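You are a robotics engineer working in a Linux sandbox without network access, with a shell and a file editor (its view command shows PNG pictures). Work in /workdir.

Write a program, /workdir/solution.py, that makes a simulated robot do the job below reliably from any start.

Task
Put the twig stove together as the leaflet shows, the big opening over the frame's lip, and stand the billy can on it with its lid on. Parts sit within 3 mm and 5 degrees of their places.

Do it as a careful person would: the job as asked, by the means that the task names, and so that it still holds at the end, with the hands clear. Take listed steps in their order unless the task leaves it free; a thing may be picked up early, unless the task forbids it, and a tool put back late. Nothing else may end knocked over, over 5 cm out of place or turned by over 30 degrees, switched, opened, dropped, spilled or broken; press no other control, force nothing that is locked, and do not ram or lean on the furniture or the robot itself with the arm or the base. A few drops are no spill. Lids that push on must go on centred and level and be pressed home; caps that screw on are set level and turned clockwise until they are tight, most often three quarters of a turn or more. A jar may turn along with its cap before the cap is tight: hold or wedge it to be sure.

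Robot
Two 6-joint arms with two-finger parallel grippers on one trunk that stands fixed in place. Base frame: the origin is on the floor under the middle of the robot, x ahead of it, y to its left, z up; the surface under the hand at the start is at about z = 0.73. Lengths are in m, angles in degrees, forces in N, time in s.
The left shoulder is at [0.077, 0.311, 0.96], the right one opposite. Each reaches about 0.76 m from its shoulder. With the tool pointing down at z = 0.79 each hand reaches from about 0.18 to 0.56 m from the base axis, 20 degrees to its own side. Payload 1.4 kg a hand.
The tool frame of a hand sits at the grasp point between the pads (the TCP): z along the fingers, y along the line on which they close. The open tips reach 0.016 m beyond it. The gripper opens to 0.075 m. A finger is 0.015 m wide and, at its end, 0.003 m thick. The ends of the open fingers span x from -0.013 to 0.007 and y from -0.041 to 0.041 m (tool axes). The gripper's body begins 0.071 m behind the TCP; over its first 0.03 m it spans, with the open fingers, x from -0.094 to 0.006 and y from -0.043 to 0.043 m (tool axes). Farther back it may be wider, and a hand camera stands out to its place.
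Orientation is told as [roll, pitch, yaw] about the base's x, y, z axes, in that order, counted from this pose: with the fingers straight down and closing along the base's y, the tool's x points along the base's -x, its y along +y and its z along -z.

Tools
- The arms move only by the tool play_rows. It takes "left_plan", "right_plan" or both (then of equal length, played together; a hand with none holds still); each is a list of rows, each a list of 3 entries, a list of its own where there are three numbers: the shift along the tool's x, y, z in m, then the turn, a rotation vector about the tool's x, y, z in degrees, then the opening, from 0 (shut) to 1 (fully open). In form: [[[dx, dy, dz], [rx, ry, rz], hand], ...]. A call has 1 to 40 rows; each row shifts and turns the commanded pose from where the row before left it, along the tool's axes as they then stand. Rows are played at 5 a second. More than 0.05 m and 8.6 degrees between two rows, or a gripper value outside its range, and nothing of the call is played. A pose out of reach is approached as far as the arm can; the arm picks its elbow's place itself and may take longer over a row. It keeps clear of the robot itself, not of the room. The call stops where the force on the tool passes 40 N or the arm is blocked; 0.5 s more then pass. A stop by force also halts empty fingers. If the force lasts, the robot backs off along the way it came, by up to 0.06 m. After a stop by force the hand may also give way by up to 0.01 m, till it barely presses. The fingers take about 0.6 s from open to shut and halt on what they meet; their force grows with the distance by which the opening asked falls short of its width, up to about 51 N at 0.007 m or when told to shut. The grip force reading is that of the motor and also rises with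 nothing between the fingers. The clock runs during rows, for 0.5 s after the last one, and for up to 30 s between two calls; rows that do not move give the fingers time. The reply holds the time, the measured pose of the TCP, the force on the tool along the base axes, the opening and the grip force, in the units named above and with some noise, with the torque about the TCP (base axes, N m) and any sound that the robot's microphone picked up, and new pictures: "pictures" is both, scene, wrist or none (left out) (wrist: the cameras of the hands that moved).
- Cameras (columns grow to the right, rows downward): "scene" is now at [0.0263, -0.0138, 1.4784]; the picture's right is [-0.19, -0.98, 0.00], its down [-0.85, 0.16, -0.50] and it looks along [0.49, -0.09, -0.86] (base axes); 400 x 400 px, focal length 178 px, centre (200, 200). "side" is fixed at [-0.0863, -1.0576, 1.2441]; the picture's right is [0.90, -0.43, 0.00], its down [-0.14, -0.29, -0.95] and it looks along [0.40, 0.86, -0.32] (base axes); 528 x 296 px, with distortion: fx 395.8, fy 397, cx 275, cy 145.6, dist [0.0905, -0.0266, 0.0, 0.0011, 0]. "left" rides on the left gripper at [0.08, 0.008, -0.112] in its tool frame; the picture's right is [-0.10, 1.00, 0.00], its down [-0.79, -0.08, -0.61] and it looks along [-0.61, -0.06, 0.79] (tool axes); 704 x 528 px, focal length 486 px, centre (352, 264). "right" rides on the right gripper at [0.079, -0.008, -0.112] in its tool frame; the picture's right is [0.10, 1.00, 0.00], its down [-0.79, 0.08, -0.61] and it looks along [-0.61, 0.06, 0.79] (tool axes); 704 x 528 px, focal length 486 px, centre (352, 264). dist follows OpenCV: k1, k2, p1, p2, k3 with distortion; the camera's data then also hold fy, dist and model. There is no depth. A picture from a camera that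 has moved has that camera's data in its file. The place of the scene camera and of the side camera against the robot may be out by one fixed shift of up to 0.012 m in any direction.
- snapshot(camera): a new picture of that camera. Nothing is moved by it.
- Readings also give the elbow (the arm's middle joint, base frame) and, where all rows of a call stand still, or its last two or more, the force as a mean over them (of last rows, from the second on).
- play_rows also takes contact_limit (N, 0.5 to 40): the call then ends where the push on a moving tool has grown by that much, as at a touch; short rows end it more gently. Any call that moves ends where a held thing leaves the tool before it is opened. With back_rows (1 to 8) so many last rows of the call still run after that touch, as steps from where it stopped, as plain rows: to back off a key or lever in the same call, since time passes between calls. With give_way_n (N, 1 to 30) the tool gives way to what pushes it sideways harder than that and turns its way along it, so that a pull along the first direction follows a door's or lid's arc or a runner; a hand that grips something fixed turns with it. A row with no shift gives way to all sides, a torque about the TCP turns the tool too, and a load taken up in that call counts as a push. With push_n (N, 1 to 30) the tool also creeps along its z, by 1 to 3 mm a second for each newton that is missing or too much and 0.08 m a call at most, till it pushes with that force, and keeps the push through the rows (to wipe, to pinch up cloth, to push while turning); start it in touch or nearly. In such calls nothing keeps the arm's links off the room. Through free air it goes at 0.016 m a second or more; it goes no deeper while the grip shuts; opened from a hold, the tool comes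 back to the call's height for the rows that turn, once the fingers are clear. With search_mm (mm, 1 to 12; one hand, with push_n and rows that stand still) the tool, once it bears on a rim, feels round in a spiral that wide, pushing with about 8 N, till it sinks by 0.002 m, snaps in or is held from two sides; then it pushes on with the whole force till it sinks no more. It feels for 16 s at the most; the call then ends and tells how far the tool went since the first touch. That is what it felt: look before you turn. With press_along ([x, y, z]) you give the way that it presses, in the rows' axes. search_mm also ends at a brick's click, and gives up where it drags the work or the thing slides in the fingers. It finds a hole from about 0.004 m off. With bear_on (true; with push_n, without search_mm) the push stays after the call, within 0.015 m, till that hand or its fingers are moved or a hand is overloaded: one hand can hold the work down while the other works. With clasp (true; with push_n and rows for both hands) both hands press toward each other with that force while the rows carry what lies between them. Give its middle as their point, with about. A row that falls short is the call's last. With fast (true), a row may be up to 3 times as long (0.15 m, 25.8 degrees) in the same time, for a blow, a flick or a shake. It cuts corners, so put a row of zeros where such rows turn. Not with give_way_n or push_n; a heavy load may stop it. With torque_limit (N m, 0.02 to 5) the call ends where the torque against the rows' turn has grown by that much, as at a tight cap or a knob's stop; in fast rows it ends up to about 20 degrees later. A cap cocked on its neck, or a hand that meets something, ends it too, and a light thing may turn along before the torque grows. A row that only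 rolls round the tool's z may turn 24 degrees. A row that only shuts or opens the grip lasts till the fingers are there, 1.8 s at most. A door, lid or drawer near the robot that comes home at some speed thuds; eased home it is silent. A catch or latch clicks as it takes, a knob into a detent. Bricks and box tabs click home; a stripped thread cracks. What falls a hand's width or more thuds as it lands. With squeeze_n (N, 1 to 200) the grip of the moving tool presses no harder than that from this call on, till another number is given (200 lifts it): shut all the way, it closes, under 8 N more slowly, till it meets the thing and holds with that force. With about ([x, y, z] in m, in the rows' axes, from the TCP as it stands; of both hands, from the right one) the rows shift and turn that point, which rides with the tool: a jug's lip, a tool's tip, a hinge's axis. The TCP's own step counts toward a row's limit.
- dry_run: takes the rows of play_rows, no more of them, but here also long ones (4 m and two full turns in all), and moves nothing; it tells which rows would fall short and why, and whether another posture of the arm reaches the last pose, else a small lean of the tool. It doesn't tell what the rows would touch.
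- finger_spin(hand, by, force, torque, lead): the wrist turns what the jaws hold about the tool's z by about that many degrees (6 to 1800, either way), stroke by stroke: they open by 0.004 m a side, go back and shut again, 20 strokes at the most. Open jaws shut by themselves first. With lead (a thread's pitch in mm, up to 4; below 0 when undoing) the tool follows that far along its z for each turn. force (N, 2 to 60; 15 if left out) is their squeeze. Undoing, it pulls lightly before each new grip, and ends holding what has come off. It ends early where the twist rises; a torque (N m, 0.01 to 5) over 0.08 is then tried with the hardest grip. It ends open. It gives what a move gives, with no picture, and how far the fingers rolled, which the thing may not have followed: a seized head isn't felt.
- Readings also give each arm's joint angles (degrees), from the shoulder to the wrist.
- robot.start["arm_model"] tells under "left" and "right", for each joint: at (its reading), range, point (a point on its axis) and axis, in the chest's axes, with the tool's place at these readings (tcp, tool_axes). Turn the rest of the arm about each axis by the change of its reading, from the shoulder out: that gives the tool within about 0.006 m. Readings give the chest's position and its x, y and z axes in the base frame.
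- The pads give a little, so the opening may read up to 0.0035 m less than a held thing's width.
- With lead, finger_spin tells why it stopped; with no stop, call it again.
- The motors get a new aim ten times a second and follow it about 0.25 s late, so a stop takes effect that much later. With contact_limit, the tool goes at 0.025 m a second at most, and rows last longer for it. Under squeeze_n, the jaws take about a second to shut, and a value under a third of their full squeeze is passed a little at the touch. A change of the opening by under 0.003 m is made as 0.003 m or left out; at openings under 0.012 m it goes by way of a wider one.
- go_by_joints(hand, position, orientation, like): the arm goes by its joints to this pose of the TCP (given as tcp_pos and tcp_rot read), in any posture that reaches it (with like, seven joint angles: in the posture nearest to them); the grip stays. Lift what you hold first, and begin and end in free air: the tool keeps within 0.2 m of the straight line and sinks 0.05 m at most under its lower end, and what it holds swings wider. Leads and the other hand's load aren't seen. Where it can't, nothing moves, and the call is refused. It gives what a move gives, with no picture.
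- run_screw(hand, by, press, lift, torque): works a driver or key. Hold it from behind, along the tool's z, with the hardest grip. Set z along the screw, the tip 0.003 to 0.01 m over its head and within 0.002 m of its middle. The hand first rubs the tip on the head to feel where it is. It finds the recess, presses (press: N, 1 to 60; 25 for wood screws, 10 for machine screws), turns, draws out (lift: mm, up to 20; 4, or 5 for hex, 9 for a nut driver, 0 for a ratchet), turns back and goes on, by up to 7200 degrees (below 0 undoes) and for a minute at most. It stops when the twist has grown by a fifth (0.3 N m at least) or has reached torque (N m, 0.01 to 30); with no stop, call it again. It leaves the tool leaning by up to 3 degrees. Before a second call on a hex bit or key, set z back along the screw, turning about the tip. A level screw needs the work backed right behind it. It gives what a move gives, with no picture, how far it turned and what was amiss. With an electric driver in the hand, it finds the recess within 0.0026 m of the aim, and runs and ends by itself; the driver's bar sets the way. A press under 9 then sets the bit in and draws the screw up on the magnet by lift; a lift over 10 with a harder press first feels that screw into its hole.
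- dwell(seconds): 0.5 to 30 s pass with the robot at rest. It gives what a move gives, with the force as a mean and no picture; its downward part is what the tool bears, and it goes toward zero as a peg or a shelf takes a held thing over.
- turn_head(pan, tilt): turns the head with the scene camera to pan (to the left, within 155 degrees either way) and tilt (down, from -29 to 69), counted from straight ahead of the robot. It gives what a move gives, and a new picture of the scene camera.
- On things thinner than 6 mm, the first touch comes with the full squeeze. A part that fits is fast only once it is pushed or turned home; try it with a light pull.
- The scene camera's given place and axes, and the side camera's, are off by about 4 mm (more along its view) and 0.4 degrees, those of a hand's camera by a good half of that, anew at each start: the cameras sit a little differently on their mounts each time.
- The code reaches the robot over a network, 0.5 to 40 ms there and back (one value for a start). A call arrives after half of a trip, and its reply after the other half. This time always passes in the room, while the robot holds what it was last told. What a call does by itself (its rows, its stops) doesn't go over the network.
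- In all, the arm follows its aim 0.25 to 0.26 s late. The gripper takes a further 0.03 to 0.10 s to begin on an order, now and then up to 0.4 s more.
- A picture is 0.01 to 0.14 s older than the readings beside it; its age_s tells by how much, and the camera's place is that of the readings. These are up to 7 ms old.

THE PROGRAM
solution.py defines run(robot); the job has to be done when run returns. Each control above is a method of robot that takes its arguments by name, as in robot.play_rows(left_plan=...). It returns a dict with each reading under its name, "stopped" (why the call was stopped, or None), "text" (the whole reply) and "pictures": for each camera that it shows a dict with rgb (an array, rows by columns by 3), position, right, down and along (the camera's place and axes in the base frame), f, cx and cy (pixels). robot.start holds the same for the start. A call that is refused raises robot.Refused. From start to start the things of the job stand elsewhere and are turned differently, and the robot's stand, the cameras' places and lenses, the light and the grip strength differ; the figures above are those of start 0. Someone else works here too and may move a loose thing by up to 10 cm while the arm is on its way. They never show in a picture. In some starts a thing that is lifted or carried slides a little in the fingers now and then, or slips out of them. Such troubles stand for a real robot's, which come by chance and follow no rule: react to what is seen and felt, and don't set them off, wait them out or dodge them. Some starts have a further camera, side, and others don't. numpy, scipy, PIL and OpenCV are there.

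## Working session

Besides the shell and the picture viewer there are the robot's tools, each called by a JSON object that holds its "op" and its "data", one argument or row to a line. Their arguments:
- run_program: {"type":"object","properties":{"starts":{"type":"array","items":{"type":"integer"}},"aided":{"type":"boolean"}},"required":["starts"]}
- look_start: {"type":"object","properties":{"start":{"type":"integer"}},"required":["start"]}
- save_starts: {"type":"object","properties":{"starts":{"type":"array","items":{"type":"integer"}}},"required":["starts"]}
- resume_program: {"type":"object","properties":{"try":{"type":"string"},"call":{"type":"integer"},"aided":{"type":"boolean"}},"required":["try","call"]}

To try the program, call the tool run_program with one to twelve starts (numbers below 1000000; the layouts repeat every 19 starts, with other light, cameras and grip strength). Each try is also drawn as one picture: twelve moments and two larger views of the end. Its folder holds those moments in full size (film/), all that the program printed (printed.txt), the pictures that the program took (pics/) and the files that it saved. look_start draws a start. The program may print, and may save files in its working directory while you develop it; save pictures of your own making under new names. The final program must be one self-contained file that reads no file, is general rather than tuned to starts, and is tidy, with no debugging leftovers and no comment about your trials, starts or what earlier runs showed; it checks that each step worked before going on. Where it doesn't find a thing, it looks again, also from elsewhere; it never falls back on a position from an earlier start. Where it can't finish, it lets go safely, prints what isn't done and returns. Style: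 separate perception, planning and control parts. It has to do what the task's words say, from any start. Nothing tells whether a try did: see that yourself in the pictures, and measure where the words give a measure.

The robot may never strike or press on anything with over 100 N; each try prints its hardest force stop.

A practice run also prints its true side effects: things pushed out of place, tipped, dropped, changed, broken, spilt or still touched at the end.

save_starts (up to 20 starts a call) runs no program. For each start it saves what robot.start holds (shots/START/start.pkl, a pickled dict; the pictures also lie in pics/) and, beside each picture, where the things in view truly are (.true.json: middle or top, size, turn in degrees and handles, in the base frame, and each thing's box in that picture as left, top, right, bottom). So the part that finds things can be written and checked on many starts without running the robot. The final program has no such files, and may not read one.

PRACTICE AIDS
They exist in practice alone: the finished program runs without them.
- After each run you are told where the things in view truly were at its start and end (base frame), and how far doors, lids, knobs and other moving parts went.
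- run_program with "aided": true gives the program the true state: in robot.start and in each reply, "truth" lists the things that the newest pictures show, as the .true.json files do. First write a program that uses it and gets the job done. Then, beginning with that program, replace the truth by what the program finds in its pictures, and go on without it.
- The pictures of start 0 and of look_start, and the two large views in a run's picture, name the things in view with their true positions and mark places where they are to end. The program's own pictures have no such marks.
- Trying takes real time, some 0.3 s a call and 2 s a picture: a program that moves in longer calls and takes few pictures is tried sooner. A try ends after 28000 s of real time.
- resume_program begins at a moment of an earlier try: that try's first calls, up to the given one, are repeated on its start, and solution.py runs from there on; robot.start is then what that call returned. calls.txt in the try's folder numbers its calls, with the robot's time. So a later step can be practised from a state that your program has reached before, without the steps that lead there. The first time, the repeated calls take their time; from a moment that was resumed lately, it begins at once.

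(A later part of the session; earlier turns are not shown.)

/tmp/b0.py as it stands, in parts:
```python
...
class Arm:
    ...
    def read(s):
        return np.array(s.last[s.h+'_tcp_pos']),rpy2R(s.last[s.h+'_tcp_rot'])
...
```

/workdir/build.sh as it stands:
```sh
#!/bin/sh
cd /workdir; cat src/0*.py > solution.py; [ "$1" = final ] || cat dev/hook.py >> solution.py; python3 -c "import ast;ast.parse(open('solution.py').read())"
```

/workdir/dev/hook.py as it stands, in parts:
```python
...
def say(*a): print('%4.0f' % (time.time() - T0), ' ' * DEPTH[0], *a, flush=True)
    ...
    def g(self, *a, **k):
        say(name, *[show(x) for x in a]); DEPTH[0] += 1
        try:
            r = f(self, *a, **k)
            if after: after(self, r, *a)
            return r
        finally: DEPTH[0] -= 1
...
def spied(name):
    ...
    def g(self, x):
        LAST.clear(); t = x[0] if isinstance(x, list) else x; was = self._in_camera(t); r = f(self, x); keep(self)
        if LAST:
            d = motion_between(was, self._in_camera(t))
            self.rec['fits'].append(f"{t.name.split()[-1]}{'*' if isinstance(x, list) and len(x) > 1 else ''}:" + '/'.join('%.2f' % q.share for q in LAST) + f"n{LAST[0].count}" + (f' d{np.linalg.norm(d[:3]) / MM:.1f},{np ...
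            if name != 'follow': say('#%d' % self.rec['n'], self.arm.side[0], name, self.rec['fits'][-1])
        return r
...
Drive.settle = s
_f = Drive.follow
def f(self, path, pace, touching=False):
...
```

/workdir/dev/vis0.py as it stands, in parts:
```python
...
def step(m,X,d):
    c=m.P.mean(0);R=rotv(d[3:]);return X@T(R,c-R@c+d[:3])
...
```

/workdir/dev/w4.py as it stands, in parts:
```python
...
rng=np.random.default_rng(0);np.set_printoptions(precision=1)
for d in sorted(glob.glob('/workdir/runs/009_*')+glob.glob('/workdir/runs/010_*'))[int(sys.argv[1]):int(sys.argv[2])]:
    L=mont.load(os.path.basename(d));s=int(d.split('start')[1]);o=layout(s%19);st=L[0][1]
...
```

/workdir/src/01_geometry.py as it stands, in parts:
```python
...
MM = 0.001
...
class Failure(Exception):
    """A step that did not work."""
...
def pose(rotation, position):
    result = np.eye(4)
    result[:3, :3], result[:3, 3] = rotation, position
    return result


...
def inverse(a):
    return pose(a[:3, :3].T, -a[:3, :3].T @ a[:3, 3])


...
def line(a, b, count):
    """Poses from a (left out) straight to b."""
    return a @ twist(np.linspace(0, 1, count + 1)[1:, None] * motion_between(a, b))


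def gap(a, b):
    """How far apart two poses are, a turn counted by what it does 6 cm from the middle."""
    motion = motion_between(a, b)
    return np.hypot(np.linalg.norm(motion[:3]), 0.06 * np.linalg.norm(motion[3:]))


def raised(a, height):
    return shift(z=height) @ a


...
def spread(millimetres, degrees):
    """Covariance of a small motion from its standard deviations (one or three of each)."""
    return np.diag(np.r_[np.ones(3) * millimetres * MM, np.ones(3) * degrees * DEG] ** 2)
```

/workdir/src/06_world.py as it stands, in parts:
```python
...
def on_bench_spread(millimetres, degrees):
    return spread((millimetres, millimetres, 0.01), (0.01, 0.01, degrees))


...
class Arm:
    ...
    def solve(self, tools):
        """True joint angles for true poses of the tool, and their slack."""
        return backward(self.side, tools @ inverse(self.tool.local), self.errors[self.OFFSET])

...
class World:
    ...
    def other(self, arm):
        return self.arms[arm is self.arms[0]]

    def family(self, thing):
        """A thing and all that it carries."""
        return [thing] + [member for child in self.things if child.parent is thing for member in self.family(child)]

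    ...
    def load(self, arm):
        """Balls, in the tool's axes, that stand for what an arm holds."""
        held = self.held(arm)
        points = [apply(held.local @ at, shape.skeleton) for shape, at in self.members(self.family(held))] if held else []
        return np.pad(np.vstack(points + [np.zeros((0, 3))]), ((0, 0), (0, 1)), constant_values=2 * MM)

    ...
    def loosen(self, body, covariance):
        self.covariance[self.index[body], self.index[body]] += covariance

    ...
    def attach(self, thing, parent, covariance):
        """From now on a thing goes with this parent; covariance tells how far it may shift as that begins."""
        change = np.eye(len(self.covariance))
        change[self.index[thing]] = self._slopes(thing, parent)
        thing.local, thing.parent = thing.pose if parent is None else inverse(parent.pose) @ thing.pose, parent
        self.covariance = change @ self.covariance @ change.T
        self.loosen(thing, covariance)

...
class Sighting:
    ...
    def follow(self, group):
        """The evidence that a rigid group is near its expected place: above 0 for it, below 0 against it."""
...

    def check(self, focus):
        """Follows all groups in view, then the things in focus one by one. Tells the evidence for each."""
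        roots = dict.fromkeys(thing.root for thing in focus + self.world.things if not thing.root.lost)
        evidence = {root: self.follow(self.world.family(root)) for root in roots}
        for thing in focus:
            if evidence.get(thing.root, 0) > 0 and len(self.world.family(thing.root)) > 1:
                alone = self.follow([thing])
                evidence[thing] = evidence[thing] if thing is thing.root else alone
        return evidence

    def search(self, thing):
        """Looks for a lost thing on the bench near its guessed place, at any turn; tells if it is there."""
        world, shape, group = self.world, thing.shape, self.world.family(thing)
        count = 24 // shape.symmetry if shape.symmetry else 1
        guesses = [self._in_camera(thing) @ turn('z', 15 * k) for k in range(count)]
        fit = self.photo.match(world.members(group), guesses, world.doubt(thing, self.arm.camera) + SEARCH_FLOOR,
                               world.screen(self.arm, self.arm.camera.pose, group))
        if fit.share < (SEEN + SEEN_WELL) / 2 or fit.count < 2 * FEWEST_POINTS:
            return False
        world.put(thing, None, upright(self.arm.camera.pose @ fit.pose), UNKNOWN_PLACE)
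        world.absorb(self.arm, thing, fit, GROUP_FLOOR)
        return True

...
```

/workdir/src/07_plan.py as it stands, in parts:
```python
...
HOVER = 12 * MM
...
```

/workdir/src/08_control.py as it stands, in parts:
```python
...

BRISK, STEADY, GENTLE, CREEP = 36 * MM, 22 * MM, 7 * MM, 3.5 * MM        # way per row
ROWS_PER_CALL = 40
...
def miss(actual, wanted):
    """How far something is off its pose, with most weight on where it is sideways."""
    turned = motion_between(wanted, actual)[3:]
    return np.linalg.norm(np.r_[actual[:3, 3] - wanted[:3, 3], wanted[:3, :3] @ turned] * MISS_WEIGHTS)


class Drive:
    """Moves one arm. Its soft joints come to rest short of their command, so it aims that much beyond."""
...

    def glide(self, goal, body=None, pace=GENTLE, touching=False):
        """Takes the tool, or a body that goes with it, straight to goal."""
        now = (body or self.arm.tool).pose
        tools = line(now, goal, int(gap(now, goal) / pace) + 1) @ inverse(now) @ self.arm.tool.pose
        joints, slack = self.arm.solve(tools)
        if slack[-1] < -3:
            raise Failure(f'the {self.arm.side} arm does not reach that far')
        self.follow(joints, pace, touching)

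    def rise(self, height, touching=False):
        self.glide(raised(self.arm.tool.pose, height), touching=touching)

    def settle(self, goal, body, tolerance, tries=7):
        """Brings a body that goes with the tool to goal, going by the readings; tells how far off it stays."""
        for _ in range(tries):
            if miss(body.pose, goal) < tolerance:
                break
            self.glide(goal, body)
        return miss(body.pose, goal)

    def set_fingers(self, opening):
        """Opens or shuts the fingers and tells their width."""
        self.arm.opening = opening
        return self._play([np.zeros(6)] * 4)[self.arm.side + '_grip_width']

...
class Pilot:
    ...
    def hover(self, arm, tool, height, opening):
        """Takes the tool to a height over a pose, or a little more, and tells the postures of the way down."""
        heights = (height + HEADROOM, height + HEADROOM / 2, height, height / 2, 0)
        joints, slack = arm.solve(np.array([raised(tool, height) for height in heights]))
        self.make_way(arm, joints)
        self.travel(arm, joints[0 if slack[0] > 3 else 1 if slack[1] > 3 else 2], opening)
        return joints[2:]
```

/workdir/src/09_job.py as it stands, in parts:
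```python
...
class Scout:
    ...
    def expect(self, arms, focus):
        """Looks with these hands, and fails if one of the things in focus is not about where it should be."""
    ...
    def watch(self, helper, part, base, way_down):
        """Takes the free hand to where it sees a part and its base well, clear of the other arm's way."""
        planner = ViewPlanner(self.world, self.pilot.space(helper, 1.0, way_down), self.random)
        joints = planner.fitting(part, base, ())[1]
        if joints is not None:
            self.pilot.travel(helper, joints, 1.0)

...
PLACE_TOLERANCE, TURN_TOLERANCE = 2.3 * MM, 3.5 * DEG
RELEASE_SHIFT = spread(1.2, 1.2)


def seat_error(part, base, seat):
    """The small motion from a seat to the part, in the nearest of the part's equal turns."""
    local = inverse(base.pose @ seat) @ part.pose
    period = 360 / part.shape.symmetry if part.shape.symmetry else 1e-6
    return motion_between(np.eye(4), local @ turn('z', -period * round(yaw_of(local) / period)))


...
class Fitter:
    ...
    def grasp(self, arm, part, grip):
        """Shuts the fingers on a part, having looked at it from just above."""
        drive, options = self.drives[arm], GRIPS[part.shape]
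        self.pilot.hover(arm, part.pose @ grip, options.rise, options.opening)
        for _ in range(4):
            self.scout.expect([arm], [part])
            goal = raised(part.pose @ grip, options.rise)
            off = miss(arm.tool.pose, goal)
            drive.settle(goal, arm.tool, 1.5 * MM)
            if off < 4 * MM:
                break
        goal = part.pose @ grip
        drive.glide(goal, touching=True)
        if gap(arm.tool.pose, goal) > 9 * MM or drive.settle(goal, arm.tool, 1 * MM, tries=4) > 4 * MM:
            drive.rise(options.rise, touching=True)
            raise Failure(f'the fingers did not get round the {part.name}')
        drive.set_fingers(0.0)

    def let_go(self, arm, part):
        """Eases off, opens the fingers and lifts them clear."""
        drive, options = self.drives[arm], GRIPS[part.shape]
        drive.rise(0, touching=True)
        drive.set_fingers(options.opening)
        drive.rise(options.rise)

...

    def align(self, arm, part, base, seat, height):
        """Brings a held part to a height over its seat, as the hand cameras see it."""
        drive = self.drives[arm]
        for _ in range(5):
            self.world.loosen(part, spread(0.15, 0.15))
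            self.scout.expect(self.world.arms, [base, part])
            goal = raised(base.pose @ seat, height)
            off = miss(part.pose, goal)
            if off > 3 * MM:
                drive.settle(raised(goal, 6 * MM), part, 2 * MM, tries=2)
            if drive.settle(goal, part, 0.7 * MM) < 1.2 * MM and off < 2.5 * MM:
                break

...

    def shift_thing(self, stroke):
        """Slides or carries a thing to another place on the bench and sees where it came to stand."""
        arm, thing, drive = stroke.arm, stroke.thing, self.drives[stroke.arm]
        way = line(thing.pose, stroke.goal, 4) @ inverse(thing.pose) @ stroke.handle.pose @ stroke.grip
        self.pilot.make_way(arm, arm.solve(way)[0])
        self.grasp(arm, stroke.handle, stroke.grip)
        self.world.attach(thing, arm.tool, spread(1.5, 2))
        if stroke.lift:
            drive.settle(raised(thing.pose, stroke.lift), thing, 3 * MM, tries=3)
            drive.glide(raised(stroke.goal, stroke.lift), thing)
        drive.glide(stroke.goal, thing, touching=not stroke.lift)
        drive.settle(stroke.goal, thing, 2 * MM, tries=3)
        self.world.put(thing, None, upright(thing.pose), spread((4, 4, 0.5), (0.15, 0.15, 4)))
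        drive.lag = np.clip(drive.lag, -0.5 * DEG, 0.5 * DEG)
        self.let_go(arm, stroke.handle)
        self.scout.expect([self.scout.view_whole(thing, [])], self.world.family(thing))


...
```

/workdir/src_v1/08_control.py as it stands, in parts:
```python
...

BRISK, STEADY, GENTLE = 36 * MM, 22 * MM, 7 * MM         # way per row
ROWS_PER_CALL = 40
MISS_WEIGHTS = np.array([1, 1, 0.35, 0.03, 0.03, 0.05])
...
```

{"op": "run_program", "data": {
  "starts": [8],
  "aided": true
}}

```text
start 8: the program ran to its end; ended at 169 s after 61 calls; force stops 0; side effects: st grate is still touched; picture: runs/013_start8/film.png
truly, at the start (base frame, m): stove frame middle [0.493, 0.111, 0.78], turned -88.0 degrees; fire grate middle [0.361, -0.056, 0.749], turned -21.0 degrees; feed plate middle [0.371, 0.32, 0.786], turned -101.0 degrees; vent plate middle [0.421, 0.311, 0.786], turned -101.0 degrees; vent plate middle [0.47, 0.302, 0.786], turned -101.0 degrees; vent plate middle [0.519, 0.292, 0.786], turned -101.0 degrees; pot bar middle [0.323, 0.147, 0.747], turned -107.0 degrees; pot bar middle [0.363, 0.134, 0.747], turned -107.0 degrees; billy can middle [0.496, -0.14, 0.764], turned 80.0 degrees; billy lid middle [0.359, -0.212, 0.745], turned 77.0 degrees; plate holder middle [0.447, 0.306, 0.741], turned -101.0 degrees; bar rest middle [0.343, 0.14, 0.738], turned -107.0 degrees; drier end middle [0.542, 0.492, 0.828], turned -90.0 degrees; flower head middle [0.307, 0.51, 0.738], turned -95.0 degrees; flower head middle [0.37, 0.51, 0.738], turned -86.0 degrees; flower head middle [0.433, 0.51, 0.738], turned 93.0 degrees
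truly, at the end (base frame, m): stove frame middle [0.494, 0.111, 0.78], turned -88.0 degrees; fire grate middle [0.295, 0.421, 0.99], turned 90.0 degrees; feed plate middle [0.371, 0.32, 0.786], turned -101.0 degrees; vent plate middle [0.421, 0.311, 0.786], turned -101.0 degrees; vent plate middle [0.47, 0.302, 0.786], turned -101.0 degrees; vent plate middle [0.519, 0.292, 0.786], turned -101.0 degrees; pot bar middle [0.323, 0.147, 0.747], turned -107.0 degrees; pot bar middle [0.363, 0.134, 0.747], turned -107.0 degrees; billy can middle [0.496, -0.14, 0.764], turned 80.0 degrees; billy lid middle [0.359, -0.212, 0.745], turned 77.0 degrees; flower head middle [0.307, 0.51, 0.738], turned -95.0 degrees; flower head middle [0.37, 0.51, 0.738], turned -86.0 degrees; flower head middle [0.307, 0.575, 0.738], turned -86.0 degrees; flower head middle [0.433, 0.51, 0.738], turned 93.0 degrees; drier end middle [0.542, 0.492, 0.828], turned -90.0 degrees; plate holder middle [0.447, 0.306, 0.741], turned -101.0 degrees
| plate:0.86n152 d0.6,0.7 | plate:0.86n132 d0.4,0.5 | plate:0.81n81 d0.1,0.3
  40  find bar rest
  46   #7 l search rest:0.92n418 d2.0,73.0
  47   #7 l rest:0.92n418 d2.0,73.0 | rest*:0.92n418 d0.1,0.0 | frame:0.83n417 d2.5,0.2 | holder*:0.92n180 d0.1,0.0 | rest:0.89n146 d0.3,0.1 | bar:0.90n140 d0.2,0.2 | bar:0.98n131 d0.2,0.3
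  47  find grate
  52   #8 r search grate:0.82n896 d6.6,158.8
  53   #8 r grate:0.82n896 d6.6,158.8 | grate:0.81n897 d0.1,0.1 | frame:0.91n252 d1.6,0.2 | lid:0.84n142 d4.4,0.2 | can:0.84n154 d0.9,0.2 | rest*:0.96n252 d0.5,0.0
  54  pick left grate tilt10
  54   grasp left grate tilt10
  54    hover left tilt10 30.0 373.3
  61    #9 l grate:0.96n727 d8.2,0.8 | lid:0.97n49 d4.7,0.2 | can:0.84n85 d3.3,0.5
  62    settle 2 moves -> 0.4
  64    #10 l grate:0.95n730 d1.6,0.2 | lid:0.94n41 d0.7,0.1 | can:0.94n54 d1.8,0.2
  65    settle 1 moves -> 1.0
  68    settle 4 moves -> 1.6
  73   #11 l grate:0.95n681 d1.8,0.2 | lid:0.78n64 d3.0,0.3
  73  place left grate  at[ 0.  0. 12.]
  73   hover left tilt10 100.0 0.0
 100   align left grate frame at[ 0.  0. 12.] 92.0
 101    #12 l frame:0.93n150 d5.0,0.6 | grate:0.96n680 d0.1,0.1 | holder*:0.96n92 d0.3,0.0
 104    #13 r frame:0.84n618 d4.6,0.6 | grate:0.89n542 d1.6,0.4 | holder*:0.81n397 d0.6,0.1
 108    settle 2 moves -> 0.5
 110    settle 2 moves -> 0.7
 111    #14 l frame:0.92n142 d1.0,0.0 | grate:0.94n680 d0.0,0.1 | holder*:0.84n74 d0.2,0.0
 114    #15 r frame:0.84n524 d0.1,0.0 | grate:0.88n815 d0.2,0.1 | holder*:0.80n493 d0.3,0.0
 121    settle 7 moves -> 0.3
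 121    = err [-0.2  0.  91.1] [-0.  0.  0.] TRUE [-1.3  1.1 91.2] yaw 0 tilt 0
 121   lower left grate frame at[ 0.  0. 12.] 73.0 3.5
 124    #16 l frame:0.94n144 d0.8,0.2 | grate:0.96n679 d0.1,0.1 | holder*:0.83n59 d0.2,0.0
 127    #17 r frame:0.83n501 d0.2,0.0 | grate:0.85n798 d0.3,0.1 | holder*:0.67n461 d0.3,0.0
 127    = err [ 0.   3.  77.4] [ 0.6 -0.1  0.1] TRUE [-0.3  3.  77.2] yaw 0 tilt 1
 127   lower left grate frame at[ 0.  0. 12.] 5.0
 134    #18 l frame:0.71n249 d2.6,0.3 | grate:0.29/0.91n668 d14.9,29.4 | holder*:0.95n37 d0.7,0.1
 136    #19 r frame:0.81n555 d0.7,0.0 | grate:0.84n793 d0.3,0.1 | holder*:0.75n337 d0.3,0.0
 136    = err [ 1.  18.8 53.5] [31.7 -0.   0.1] TRUE [ 0.9  9.  51.2] yaw 0 tilt 32
Trying again: the left arm does not reach that far.
Trying again: no arm can take the grate to its place.
Trying again: no arm can take the grate to its place.
Trying again: no arm can take the grate to its place.
 241  end
```

```bash
cd /workdir; cat > dev/ed.py <<'E'
def sub(f,a,b):
    f='/workdir/'+f
    import glob
    f=glob.glob(f+'*')[0] if not f.endswith('.py') else f
    s=open(f).read(); assert s.count(a)==1,(f,a,s.count(a)); open(f,'w').write(s.replace(a,b))
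def between(f,a,b,new):
    import glob
    f='/workdir/'+f
    f=glob.glob(f+'*')[0] if not f.endswith('.py') else f
    s=open(f).read(); assert s.count(a)==1,(f,a,s.count(a)); i=s.index(a); j=s.index(b,i+1) if b else len(s); open(f,'w').write(s[:i]+new+s[j:])
E
cd dev; python3 - <<'E'
from ed import *
sub('src/08',"BRISK, STEADY, GENTLE, CREEP = 36 * MM, 22 * MM, 7 * MM, 3.5 * MM        # way per row","BRISK, STEADY, GENTLE = 36 * MM, 22 * MM, 7 * MM         # way per row\nSTALL = 7 * MM")
between('src/08','    def glide(','    def rise(','''    def _postures(self, places, body):
        joints, slack = self.arm.solve(places @ inverse(body.pose) @ self.arm.tool.pose)
        if slack[-1] < -3:
            raise Failure(f'the {self.arm.side} arm does not reach that far')
        return joints

    def glide(self, goal, body, touching=False):
        """Takes the tool, or a body that goes with it, straight to goal."""
        places = line(body.pose, goal, int(gap(body.pose, goal) / GENTLE) + 1)
        self.follow(self._postures(places, body), GENTLE, touching)

''')
sub('src/08','self.glide(raised(self.arm.tool.pose, height), touching=touching)','self.glide(raised(self.arm.tool.pose, height), self.arm.tool, touching)')
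sub('src/08','''    def set_fingers(''','''    def descend(self, seat, body, low, stride, touching=False):
        """Lowers a body over a seat in strides, trimming it sideways after each, till it is low or stalls."""
        aim = height = body.pose[2, 3] - seat[2, 3]
        while aim > low and height - aim < STALL + stride / 4:
            astray = not touching and miss(body.pose, raised(seat, height)) > MM
            aim = max(low, aim - (stride / 2.5 if astray else stride))
            self.glide(raised(seat, aim), body, touching)
            height = body.pose[2, 3] - seat[2, 3]
            if touching:
                self.lag = self.lag + 0.6 * (self._postures(raised(seat, height)[None], body)[0] - self.arm.joints)

    def set_fingers(''')
sub('src/09','drive.glide(goal, touching=True)','drive.glide(goal, arm.tool, touching=True)')
sub('src/09','drive.settle(goal, arm.tool, 1 * MM, tries=4)','drive.settle(goal, arm.tool, 1.3 * MM, tries=4)')
between('src/09','    def align(','    def shift_thing(','''    def height_seen(self, part, base, seat):
        """Looks at a part and its base, and tells how high it is over its seat."""
        self.world.loosen(part, spread(0.2, 0.2))
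        self.world.loosen(base.root, on_bench_spread(0.2, 0.15))
        self.scout.expect(self.world.arms, [base, part])
        return seat_error(part, base, seat)[2]

    def align(self, arm, part, base, seat, mouth):
        """Brings a held part down to just over the mouth of its seat, as the hand cameras see it."""
        drive = self.drives[arm]
        for _ in range(4):
            drive.settle(raised(base.pose @ seat, mouth + HOVER + 3 * MM), part, 2 * MM, tries=2)
            drive.descend(base.pose @ seat, part, mouth + 8 * MM, 3.5 * MM)
            height = self.height_seen(part, base, seat)
            if miss(part.pose, raised(base.pose @ seat, height)) < 2.5 * MM:
                break
        drive.descend(base.pose @ seat, part, mouth + 2.5 * MM, 2.5 * MM)

    def lower(self, arm, part, base, seat, low, stride):
        self.drives[arm].descend(base.pose @ seat, part, low, stride, touching=True)
        return self.height_seen(part, base, seat)

    def place(self, arm, part, step, seat):
        """Puts a held part in its seat and lets go."""
        base, mouth = step.base, step.depth
        way_down = self.pilot.hover(arm, base.pose @ seat @ inverse(part.local), mouth + HOVER, 0.0)
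        self.scout.watch(self.world.other(arm), part, base, way_down)
        self.height_seen(part, base, seat)
        for _ in range(5):
            self.align(arm, part, base, seat, mouth)
            height = self.lower(arm, part, base, seat, max(mouth - 24 * MM, -4 * MM), 4 * MM)
            if height < max(mouth - 18 * MM, 2 * MM):
                break
        else:
            raise Failure(f'the {part.name} does not go in')
        for press in (4 * MM, 10 * MM, 20 * MM):
            if height > 1.2 * MM:
                height = self.lower(arm, part, base, seat, -press, 14 * MM)
        self.world.attach(part, base, RELEASE_SHIFT)
        self.let_go(arm, part)
        self.scout.expect(self.world.arms, [base, part])

''')
sub('dev/hook.py','_f = Drive.follow','''_d = Drive.descend
def d(self, seat, body, low, stride, touching=False):
    out = []; g = self.glide
    def gl(goal, b, t=False): g(goal, b, t); out.append('%.1f,%.1f/%.0f' % (*((inverse(seat) @ b.pose)[:2, 3] / MM), (b.pose[2, 3] - goal[2, 3]) / MM))
    self.glide = gl
    try: _d(self, seat, body, low, stride, touching)
    finally: del self.glide; say('descend to %.0f:' % (low / MM), *out)
Drive.descend = d
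_f = Drive.follow''')
E
cd ..; ./build.sh
```

```text
(no output)
```

{"op": "run_program", "data": {
  "starts": [8],
  "aided": true
}}

```text
start 8: the program ran to its end; ended at 233 s after 98 calls; force stops 0; side effects: none; picture: runs/014_start8/film.png
truly, at the start (base frame, m): stove frame middle [0.493, 0.111, 0.78], turned -88.0 degrees; fire grate middle [0.361, -0.056, 0.749], turned -21.0 degrees; feed plate middle [0.371, 0.32, 0.786], turned -101.0 degrees; vent plate middle [0.421, 0.311, 0.786], turned -101.0 degrees; vent plate middle [0.47, 0.302, 0.786], turned -101.0 degrees; vent plate middle [0.519, 0.292, 0.786], turned -101.0 degrees; pot bar middle [0.323, 0.147, 0.747], turned -107.0 degrees; pot bar middle [0.363, 0.134, 0.747], turned -107.0 degrees; billy can middle [0.496, -0.14, 0.764], turned 80.0 degrees; billy lid middle [0.359, -0.212, 0.745], turned 77.0 degrees; plate holder middle [0.447, 0.306, 0.741], turned -101.0 degrees; bar rest middle [0.343, 0.14, 0.738], turned -107.0 degrees; drier end middle [0.542, 0.492, 0.828], turned -90.0 degrees; flower head middle [0.307, 0.51, 0.738], turned -95.0 degrees; flower head middle [0.37, 0.51, 0.738], turned -86.0 degrees; flower head middle [0.433, 0.51, 0.738], turned 93.0 degrees
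truly, at the end (base frame, m): stove frame middle [0.494, 0.111, 0.78], turned -88.0 degrees; fire grate middle [0.51, 0.113, 0.761], turned 92.0 degrees; feed plate middle [0.371, 0.32, 0.786], turned -101.0 degrees; vent plate middle [0.421, 0.311, 0.786], turned -101.0 degrees; vent plate middle [0.47, 0.302, 0.786], turned -101.0 degrees; vent plate middle [0.519, 0.292, 0.786], turned -101.0 degrees; pot bar middle [0.323, 0.147, 0.747], turned -107.0 degrees; pot bar middle [0.363, 0.134, 0.747], turned -107.0 degrees; billy can middle [0.496, -0.14, 0.764], turned 80.0 degrees; billy lid middle [0.359, -0.212, 0.745], turned 77.0 degrees; flower head middle [0.307, 0.51, 0.738], turned -95.0 degrees; flower head middle [0.37, 0.51, 0.738], turned -86.0 degrees; flower head middle [0.307, 0.575, 0.738], turned -86.0 degrees; flower head middle [0.433, 0.51, 0.738], turned 93.0 degrees; flower head middle [0.37, 0.575, 0.738], turned 93.0 degrees; drier end middle [0.542, 0.492, 0.828], turned -90.0 degrees
1 | holder*:0.78n310 d0.2,0.0
 145    = err [ 0.2  2.2 35. ] [ 0.5 -0.1  0. ] TRUE [ 0.7  2.  35.2] yaw 0 tilt 1
 145   lower left grate frame at[ 0.  0. 12.] -10.0 14.0
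 148    descend to -10: 1.2,1.6/12
 149    #20 l frame:0.86n346 d0.3,0.0 | grate:0.96n677 d0.1,0.1
 152    #21 r frame:0.81n592 d0.2,0.0 | grate:0.83n705 d0.2,0.1 | holder*:0.77n308 d0.2,0.0
 152    = err [ 0.7  2.2 33.6] [ 0.5 -0.2  0. ] TRUE [ 0.7  2.  33.2] yaw 0 tilt 1
 152   lower left grate frame at[ 0.  0. 12.] -20.0 14.0
 155    descend to -20: 1.2,1.5/13
 157    #22 l frame:0.86n357 d0.3,0.0 | grate:0.96n677 d0.1,0.1
 160    #23 r frame:0.82n594 d0.2,0.0 | grate:0.83n703 d0.3,0.1 | holder*:0.75n310 d0.1,0.0
 160    = err [ 0.7  2.1 32.3] [ 0.5 -0.2 -0. ] TRUE [ 0.7  1.  32.2] yaw 0 tilt 1
 166   #24 l frame*:0.45/0.45n981 (-167.10000610351562) | holder*:0.91n68 d0.2,0.0
 170   #25 r frame*:0.56/0.56n1325 d0.2,0.0 | holder*:0.73n477 d0.2,0.0 | frame:0.83n597 d0.3,0.0 | grate:0.37/0.40n721 (-178.5)
Trying again: the grate is not where it was.
 170  pick left grate tilt10
 170   grasp left grate tilt10
 170    hover left tilt10 30.0 373.3
 174    #26 l frame*:0.44/0.40n955 (-175.3000030517578) | holder*:0.88n60 d0.1,0.0
Trying again: the grate is not where it was.
 174  find frame
 190   #27 r search frame:0.61n1530 d12.6,87.6
 190   #27 r mark_turn frame:0.89n90 (-0.3)
 196   #28 r mark_turn frame:0.93n86 (0.2)
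 198   #28 r frame*:0.54/0.55n1492 d2.3,0.3 | frame:0.93n86 (0.2) | frame*:0.55/0.55n1495 d0.6,0.1 | holder*:0.75n335 d2.3,0.2 | rest*:0.83n352 d1.4,0.1 | frame:0.86n736 d2.0,0.1 | grate:0.31/0.39n744 (-233.39999389648438)
 199  pick left grate tilt10
 199   grasp left grate tilt10
 199    hover left tilt10 30.0 373.3
 205    #29 l frame*:0.45/0.45n1005 (-170.0) | holder*:0.97n74 d0.6,0.1
Trying again: the grate is not where it was.
 205  find frame
 218   #30 r search frame:0.54n1481 (False)
 229   #31 r search frame:0.60n1431 d14.9,87.7
 229   #31 r mark_turn frame:0.75n93 (-0.3)
 235   #32 r mark_turn frame:0.80n93 (-0.2)
 238   #32 r frame*:0.58/0.51n1486 d1.5,0.4 | frame:0.80n93 (-0.2) | frame*:0.59/0.59n1482 d0.6,0.3 | holder*:0.90n334 d1.3,0.1 | rest*:0.89n412 d0.3,0.0 | frame:0.86n764 d0.4,0.1 | grate:0.41/0.39n703 (-152.89999389648438)
 238  pick left grate tilt10
 238   grasp left grate tilt10
 238    hover left tilt10 30.0 373.3
 248    #33 l frame*:0.44/0.45n990 (-181.8000030517578) | holder*:0.87n69 d0.5,0.0
Trying again: the grate is not where it was.
 251  end
```

```bash
cd /workdir; sed -n '/place left grate/,/#20 /p' runs/014_start8/printed.txt | cut -c1-220; python3 - <<'E'
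import pickle,numpy as np
np.set_printoptions(suppress=True,precision=2,linewidth=220,floatmode='fixed',sign=' ')
L,M=pickle.load(open('/workdir/runs/014_start8/log.pkl','rb'))
D=np.pi/180
for i,m in enumerate(M):
    if 13<=m['pic']<=21 and m['side']=='left':
        print(i,m['pic'],'T' if m['touching'] else ' ','dq',(m['q1']-m['q0'])/D,'lag',(m['c1']-m['q1'])/D,m['reply']['left_contact_force'],m['reply']['left_moment'])
E
```

```text
  75  place left grate  at[ 0.  0. 12.]
  75   hover left tilt10 100.0 0.0
 104   #12 l frame:0.93n164 d5.5,0.7 | grate:0.97n682 d0.1,0.1 | holder*:0.97n68 d0.4,0.0
 107   #13 r frame:0.82n621 d4.8,0.7 | grate:0.87n511 d1.5,0.4 | holder*:0.80n424 d0.7,0.1
 107   align left grate frame at[ 0.  0. 12.] 88.0
 112    settle 2 moves -> 0.8
 115    descend to 96: 0.2,1.5/3 -1.8,-3.0/-7 -0.2,-0.8/-1
 117    #14 l frame:0.87n128 d1.6,0.0 | grate:0.93n681 d0.1,0.1 | holder*:0.91n77 d0.2,0.0
 119    #15 r frame:0.87n593 d0.3,0.1 | grate:0.86n813 d0.1,0.1 | holder*:0.80n507 d0.3,0.0
 122    descend to 90: -0.3,0.4/-3 -0.4,0.3/-0 -0.9,-0.8/-3
 122    = err [-0.9 -0.8 87.4] [-0.3 -0.   0.1] TRUE [-1.4  0.1 87.2] yaw 0 tilt 0
 122   lower left grate frame at[ 0.  0. 12.] 64.0 4.0
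 129    descend to 64: 0.1,-0.5/0 -0.0,0.1/1 0.8,0.9/3 -0.9,-0.7/1 0.2,1.2/3 0.1,-1.4/1
 131    #16 l frame:0.91n185 d1.9,0.1 | grate:0.94n678 d0.0,0.1 | holder*:0.92n58 d0.2,0.0
 134    #17 r frame:0.87n535 d0.3,0.0 | grate:0.87n777 d0.2,0.1 | holder*:0.70n424 d0.2,0.0
 134    = err [-1.5 -0.3 64.6] [-0.   0.1 -0. ] TRUE [-1.4  0.1 64.2] yaw 0 tilt 0
 134   lower left grate frame at[ 0.  0. 12.] -4.0 14.0
 140    descend to -4: 0.1,1.4/9 -0.3,0.4/10 0.6,1.2/12
 142    #18 l frame:0.89n344 d0.6,0.1 | grate:0.96n679 d0.1,0.1
 145    #19 r frame:0.83n591 d0.2,0.0 | grate:0.84n706 d0.3,0.1 | holder*:0.78n310 d0.2,0.0
 145    = err [ 0.2  2.2 35. ] [ 0.5 -0.1  0. ] TRUE [ 0.7  2.  35.2] yaw 0 tilt 1
 145   lower left grate frame at[ 0.  0. 12.] -10.0 14.0
 148    descend to -10: 1.2,1.6/12
 149    #20 l frame:0.86n346 d0.3,0.0 | grate:0.96n677 d0.1,0.1
25 13   dq [ 0.11  1.19  4.85 -5.10  0.06  0.19] lag [ 0.18  0.30 -0.45 -0.02  0.38  0.26] [-0.5, 0.1, -1.9] [0.04, 0.0, -0.02]
26 13   dq [ 0.10  0.97 -0.23  0.46  0.13 -0.07] lag [ 0.12  0.03 -0.52  0.02  0.33  0.17] [0.6, 0.3, -2.6] [-0.02, 0.01, -0.02]
27 13   dq [-0.03  0.13 -0.05 -0.39  0.05  0.00] lag [ 0.11 -0.24  0.64 -0.68  0.24  0.08] [0.1, -1.3, -3.0] [0.02, 0.03, 0.01]
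28 13   dq [ 0.03 -0.06  2.60 -1.57 -0.07 -0.02] lag [ 0.06 -0.42 -0.69 -0.01  0.23  0.01] [-2.3, -0.1, -2.5] [-0.07, -0.01, 0.0]
29 13   dq [-0.09  0.01 -1.36  0.81  0.06  0.04] lag [ 0.11 -0.63 -0.26 -0.39  0.14 -0.10] [-1.1, 1.1, -2.9] [0.01, 0.01, -0.01]
30 15   dq [-0.12 -0.04  0.95 -1.13 -0.02 -0.01] lag [ 0.09 -0.92 -0.35 -0.05  0.07 -0.10] [0.7, -1.3, -2.6] [-0.02, 0.02, 0.01]
31 15   dq [ 0.01 -0.05  0.11 -0.06 -0.00 -0.01] lag [ 0.07 -1.12  0.01 -0.29  0.00 -0.11] [0.9, -0.7, -2.3] [-0.03, 0.01, 0.01]
32 15   dq [ 0.09 -0.01  0.74 -0.50 -0.22  0.03] lag [-0.05 -1.31 -0.33 -0.06  0.16 -0.14] [2.3, -0.8, -1.5] [0.0, 0.01, 0.01]
33 15 T dq [-0.13  0.01  0.85 -1.04  0.10  0.01] lag [-0.02 -1.39 -0.03 -0.35  0.18 -0.19] [2.3, -1.0, -1.7] [-0.01, 0.04, 0.01]
34 15 T dq [ 0.02  0.08  0.49 -0.66  0.04 -0.03] lag [-0.04 -1.46  0.36 -0.66  0.17 -0.18] [1.4, -0.6, -0.9] [-0.01, 0.02, 0.0]
35 15 T dq [-0.01 -0.01  0.46 -0.72 -0.09 -0.02] lag [-0.04 -1.42  0.76 -0.86  0.26 -0.18] [1.9, -1.2, -1.9] [0.01, 0.0, 0.02]
36 15 T dq [ 0.10  0.16  1.26 -0.97 -0.00  0.05] lag [-0.14 -1.50  0.27 -0.60  0.31 -0.22] [0.9, -0.7, -2.5] [-0.01, 0.0, -0.01]
37 15 T dq [-0.05 -0.06  0.59 -1.09  0.02 -0.20] lag [-0.15 -1.32  0.37 -0.45  0.35 -0.04] [1.4, -0.7, -2.2] [-0.02, 0.01, 0.0]
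38 15 T dq [-0.13 -0.02  1.16 -0.78  0.05  0.07] lag [-0.06 -1.11 -0.36 -0.09  0.35 -0.02] [0.3, 0.0, -1.9] [-0.02, 0.0, 0.0]
39 17 T dq [-0.05  0.04  1.19 -1.82 -0.08 -0.01] lag [-0.16 -0.53  0.29 -0.78  0.39  0.12] [1.0, -0.4, -1.9] [0.02, 0.03, 0.01]
40 17 T dq [-0.03  0.50  1.94 -2.30  0.05  0.04] lag [-0.17 -0.01 -0.29 -0.54  0.37  0.18] [-0.5, 0.8, -3.4] [-0.04, 0.07, 0.0]
41 17 T dq [-0.06  1.09  0.83 -1.91  0.01  0.06] lag [-0.14  0.15 -0.19 -0.57  0.36  0.19] [-0.5, -0.7, -1.3] [0.0, 0.02, -0.01]
42 19 T dq [-0.13  0.03  0.34 -0.41  0.02  0.05] lag [-0.06  0.27 -0.29 -0.23  0.26  0.15] [1.1, -0.5, -2.2] [0.0, 0.03, -0.03]
43 21 T dq [-0.06 -0.09  0.52 -0.48 -0.07 -0.00] lag [-0.04  0.47 -0.62  0.25  0.30  0.16] [0.3, 0.3, -1.1] [0.02, 0.0, 0.0]
```

```bash
cd /workdir/dev; python3 - <<'E'
from ed import *
sub('src/08',"STALL = 7 * MM","STALL = 18 * MM                                          # more lag than the joints' friction explains")
between('src/08','    def descend(','    def set_fingers(','''    def descend(self, seat, body, low, stride, stall=None):
        """Lowers a body over a seat in strides, trimming it sideways after each, till it is low.

        With stall it may touch things, and ends where it lags that far behind its aim.
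        """
        aim = height = body.pose[2, 3] - seat[2, 3]
        for _ in range(25):
            if height < low + MM or (stall and height - aim > stall):
                break
            astray = not stall and miss(body.pose, raised(seat, height)) > MM
            aim = aim - min(stride, height - low + 2 * MM) if stall else max(low, aim - stride / (1 + 1.5 * astray))
            self.glide(raised(seat, aim), body, touching=bool(stall))
            height = body.pose[2, 3] - seat[2, 3]
            if stall:
                self.lag = self.lag + 0.6 * (self._postures(raised(seat, height)[None], body)[0] - self.arm.joints)

''')
between('src/09','    def lower(','    def shift_thing(','''    def lower(self, arm, part, base, seat, low, stride, stall=STALL):
        self.drives[arm].descend(base.pose @ seat, part, low, stride, stall)
        return self.height_seen(part, base, seat)

    def place(self, arm, part, step, seat):
        """Puts a held part in its seat and lets go."""
        base, mouth = step.base, step.depth
        way_down = self.pilot.hover(arm, base.pose @ seat @ inverse(part.local), mouth + HOVER, 0.0)
        self.scout.watch(self.world.other(arm), part, base, way_down)
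        self.height_seen(part, base, seat)
        for _ in range(5):
            self.align(arm, part, base, seat, mouth)
            height = self.lower(arm, part, base, seat, max(mouth - 22 * MM, -MM), 4 * MM)
            if height < max(mouth - 18 * MM, 2 * MM):
                break
        else:
            raise Failure(f'the {part.name} does not go in')
        for stall in (STALL, STALL, 1.5 * STALL):
            if height > 1.2 * MM:
                height = self.lower(arm, part, base, seat, -MM, 12 * MM, stall)
        if height > 8 * MM:
            raise Failure(f'the {part.name} does not go down')
        self.world.attach(part, base, spread((1.2, 1.2, 1.2 + max(height, 0) / MM), 1.2))
        self.let_go(arm, part)
        self.scout.expect(self.world.arms, [base, part])

''')
sub('src/09','RELEASE_SHIFT = spread(1.2, 1.2)\n','')
between('src/06','    def check(','    def search(','''    def check(self, focus):
        """Follows all groups in view, then the things in focus one by one. Tells the evidence for each."""
        evidence = {}
        for root in dict.fromkeys(thing.root for thing in focus + self.world.things if not thing.root.lost):
            group = self.world.family(root)
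            evidence[root] = self.follow(group)
            if len(group) > 1 and evidence[root]:
                for thing in group:
                    if (thing in focus or evidence[root] < 0) and (thing is root or evidence[root] > 0):
                        evidence[thing] = max(self.follow([thing]), evidence.get(thing, -np.inf))
        return evidence

''')
sub('dev/hook.py','def d(self, seat, body, low, stride, touching=False):','def d(self, seat, body, low, stride, stall=None):')
sub('dev/hook.py','_d(self, seat, body, low, stride, touching)','_d(self, seat, body, low, stride, stall)')
sub('dev/hook.py','def gl(goal, b, t=False): g(goal, b, t);','def gl(goal, b, touching=False): g(goal, b, touching);')
sub('dev/hook.py',"({r and round(r, 1)})","({r and round(float(r), 1)})")
E
cd ..; ./build.sh; grep -n "snapshot" runs/014_start8/calls.txt | head -12
```

```text
5:5 14.9 s snapshot
7:7 22.9 s snapshot
9:9 28.0 s snapshot
11:11 32.1 s snapshot
13:13 37.0 s snapshot
15:15 44.4 s snapshot
17:17 49.8 s snapshot
19:19 54.9 s snapshot
22:22 65.0 s snapshot
24:24 67.4 s snapshot
35:35 79.7 s snapshot
39:39 101.8 s snapshot
```

{"op": "run_program", "data": {
  "starts": [8],
  "aided": true
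}}

```text
start 8: the program ran to its end; ended at 912 s after 549 calls; force stops 0; side effects: none; picture: runs/015_start8/film.png
truly, at the start (base frame, m): stove frame middle [0.493, 0.111, 0.78], turned -88.0 degrees; fire grate middle [0.361, -0.056, 0.749], turned -21.0 degrees; feed plate middle [0.371, 0.32, 0.786], turned -101.0 degrees; vent plate middle [0.421, 0.311, 0.786], turned -101.0 degrees; vent plate middle [0.47, 0.302, 0.786], turned -101.0 degrees; vent plate middle [0.519, 0.292, 0.786], turned -101.0 degrees; pot bar middle [0.323, 0.147, 0.747], turned -107.0 degrees; pot bar middle [0.363, 0.134, 0.747], turned -107.0 degrees; billy can middle [0.496, -0.14, 0.764], turned 80.0 degrees; billy lid middle [0.359, -0.212, 0.745], turned 77.0 degrees; plate holder middle [0.447, 0.306, 0.741], turned -101.0 degrees; bar rest middle [0.343, 0.14, 0.738], turned -107.0 degrees; drier end middle [0.542, 0.492, 0.828], turned -90.0 degrees; flower head middle [0.307, 0.51, 0.738], turned -95.0 degrees; flower head middle [0.37, 0.51, 0.738], turned -86.0 degrees; flower head middle [0.433, 0.51, 0.738], turned 93.0 degrees
truly, at the end (base frame, m): stove frame middle [0.493, 0.112, 0.78], turned -88.0 degrees; fire grate middle [0.513, 0.112, 0.761], turned 92.0 degrees; feed plate middle [0.459, 0.11, 0.792], turned 92.0 degrees; vent plate middle [0.512, 0.06, 0.792], turned -178.0 degrees; vent plate middle [0.509, 0.164, 0.792], turned -178.0 degrees; vent plate middle [0.563, 0.114, 0.792], turned 92.0 degrees; pot bar middle [0.535, 0.114, 0.843], turned -88.0 degrees; pot bar middle [0.487, 0.111, 0.843], turned 91.0 degrees; billy can middle [0.513, 0.088, 0.892], turned -88.0 degrees; billy lid middle [0.359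, -0.212, 0.745], turned 77.0 degrees; flower head middle [0.307, 0.51, 0.738], turned -95.0 degrees; flower head middle [0.37, 0.51, 0.738], turned -86.0 degrees; flower head middle [0.307, 0.575, 0.738], turned -86.0 degrees; flower head middle [0.433, 0.51, 0.738], turned 93.0 degrees; flower head middle [0.37, 0.575, 0.738], turned 93.0 degrees; drier end middle [0.542, 0.492, 0.828], turned -90.0 degrees
 d0.7,0.1 | rest:0.95n43 d0.2,0.1
1210    #134 r frame*:0.79n755 d0.1,0.0 | frame:0.80n402 d0.2,0.1 | bar:0.83n132 d0.1,0.1 | holder:0.65n52 d0.3,0.0 | rest:0.95n114 d0.2,0.0
1210    = err [ 0.3 -0.6  0.1] [ 0.1 -0.  -0.3] TRUE [-0.2  0.   0. ] yaw -1 tilt 0
1218   #135 l frame*:0.77n1053 d0.0,0.0 | frame:0.82n128 d0.3,0.1 | bar:0.97n121 d0.0,0.0 | can:0.83n121 d0.5,0.1 | rest:0.98n43 d0.2,0.0
1220   #136 r frame*:0.82n907 d0.1,0.0 | frame:0.83n408 d0.0,0.0 | bar:0.83n137 d0.4,0.5 | holder:0.85n57 d6.3,2.1 | rest:0.95n117 d0.2,0.0
1220   = err [ 0.7 -0.6 -0.2] [-0.2  0.2 -0.3] TRUE [ 0.8 -0.   0. ] yaw -1 tilt 0
1221  shift_thing billy can by right/billy can m16 d[0. 0.] r30 lift 0.0
1221   grasp right billy can tilt0
1221    hover right tilt0 34.0 373.3
1226    #137 r can:0.94n258 d1.4,0.3 | frame*:0.92n103 d0.2,0.0
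1228    settle 2 moves -> 0.9
1229    #138 r can:0.96n266 d0.4,0.1 | frame*:0.90n64 d0.1,0.0 | lid:1.00n39 d1.0,0.1
1230    settle 1 moves -> 1.2
1238   settle 3 moves -> 3.8
1248   #139 r can:0.89n365 d7.8,8.0 | lid:0.81n76 d2.5,0.4
1249  pick right billy can tilt43
1249   grasp right billy can tilt43
1249    hover right tilt43 34.0 373.3
1256    #140 r can:0.85n133 d2.3,0.4
1257    settle 1 moves -> 0.5
1258    #141 r can:0.71n200 d0.7,0.3
1262    settle 4 moves -> 2.6
1267   #142 r can:0.57/0.68n195 d4.9,5.4
1267  place right billy can  at[  0.   0. 128.]
1267   hover right tilt42 12.0 0.0
1288   #143 l frame*:0.83n801 d5.0,0.6 | frame:0.93n317 d1.0,0.2 | can:0.69n115 d9.1,0.9 | lid:0.81n160 d4.6,0.1
1290   #144 r can:0.68n208 d4.2,1.1 | holder:0.85n121 d10.7,0.9
1290   align right billy can frame at[  0.   0. 128.] 0.0
1293    settle 2 moves -> 2.6
1297    descend to 8: 1.7,-1.6/-4 0.7,0.4/-3 0.2,0.4/-2 0.3,0.7/-6
1299    #145 l frame*:0.83n670 d0.1,0.0 | frame:0.91n314 d0.3,0.1 | can:0.85n172 d2.4,0.3 | lid:0.82n156 d0.9,0.1
1301    #146 r frame*:0.72n60 d0.1,0.0 | can:0.71n208 d0.9,0.9 | holder:0.95n122 d1.1,0.1
1301    descend to 2:
1301    = err [ 1.  -0.3 -0.5] [-0.7 -0.7  0.1] TRUE [4.2 1.2 0. ] yaw 0 tilt 0
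1301   lower right billy can frame at[  0.   0. 128.] -1.0 4.0
1301    descend to -1:
1304    #147 l frame*:0.84n648 d0.0,0.0 | frame:0.92n307 d0.1,0.0 | can:0.83n173 d2.0,1.1 | lid:0.83n157 d0.7,0.0
1306    #148 r frame*:0.69n59 d0.1,0.0 | can:0.67n207 d1.0,0.5 | holder:0.95n123 d0.1,0.1
1306    = err [ 0.7 -0.7  1.1] [-0.4 -0.1  0.1] TRUE [4.2 1.2 0. ] yaw 0 tilt 0
Trying again: the right arm does not reach that far.
1314  end
```

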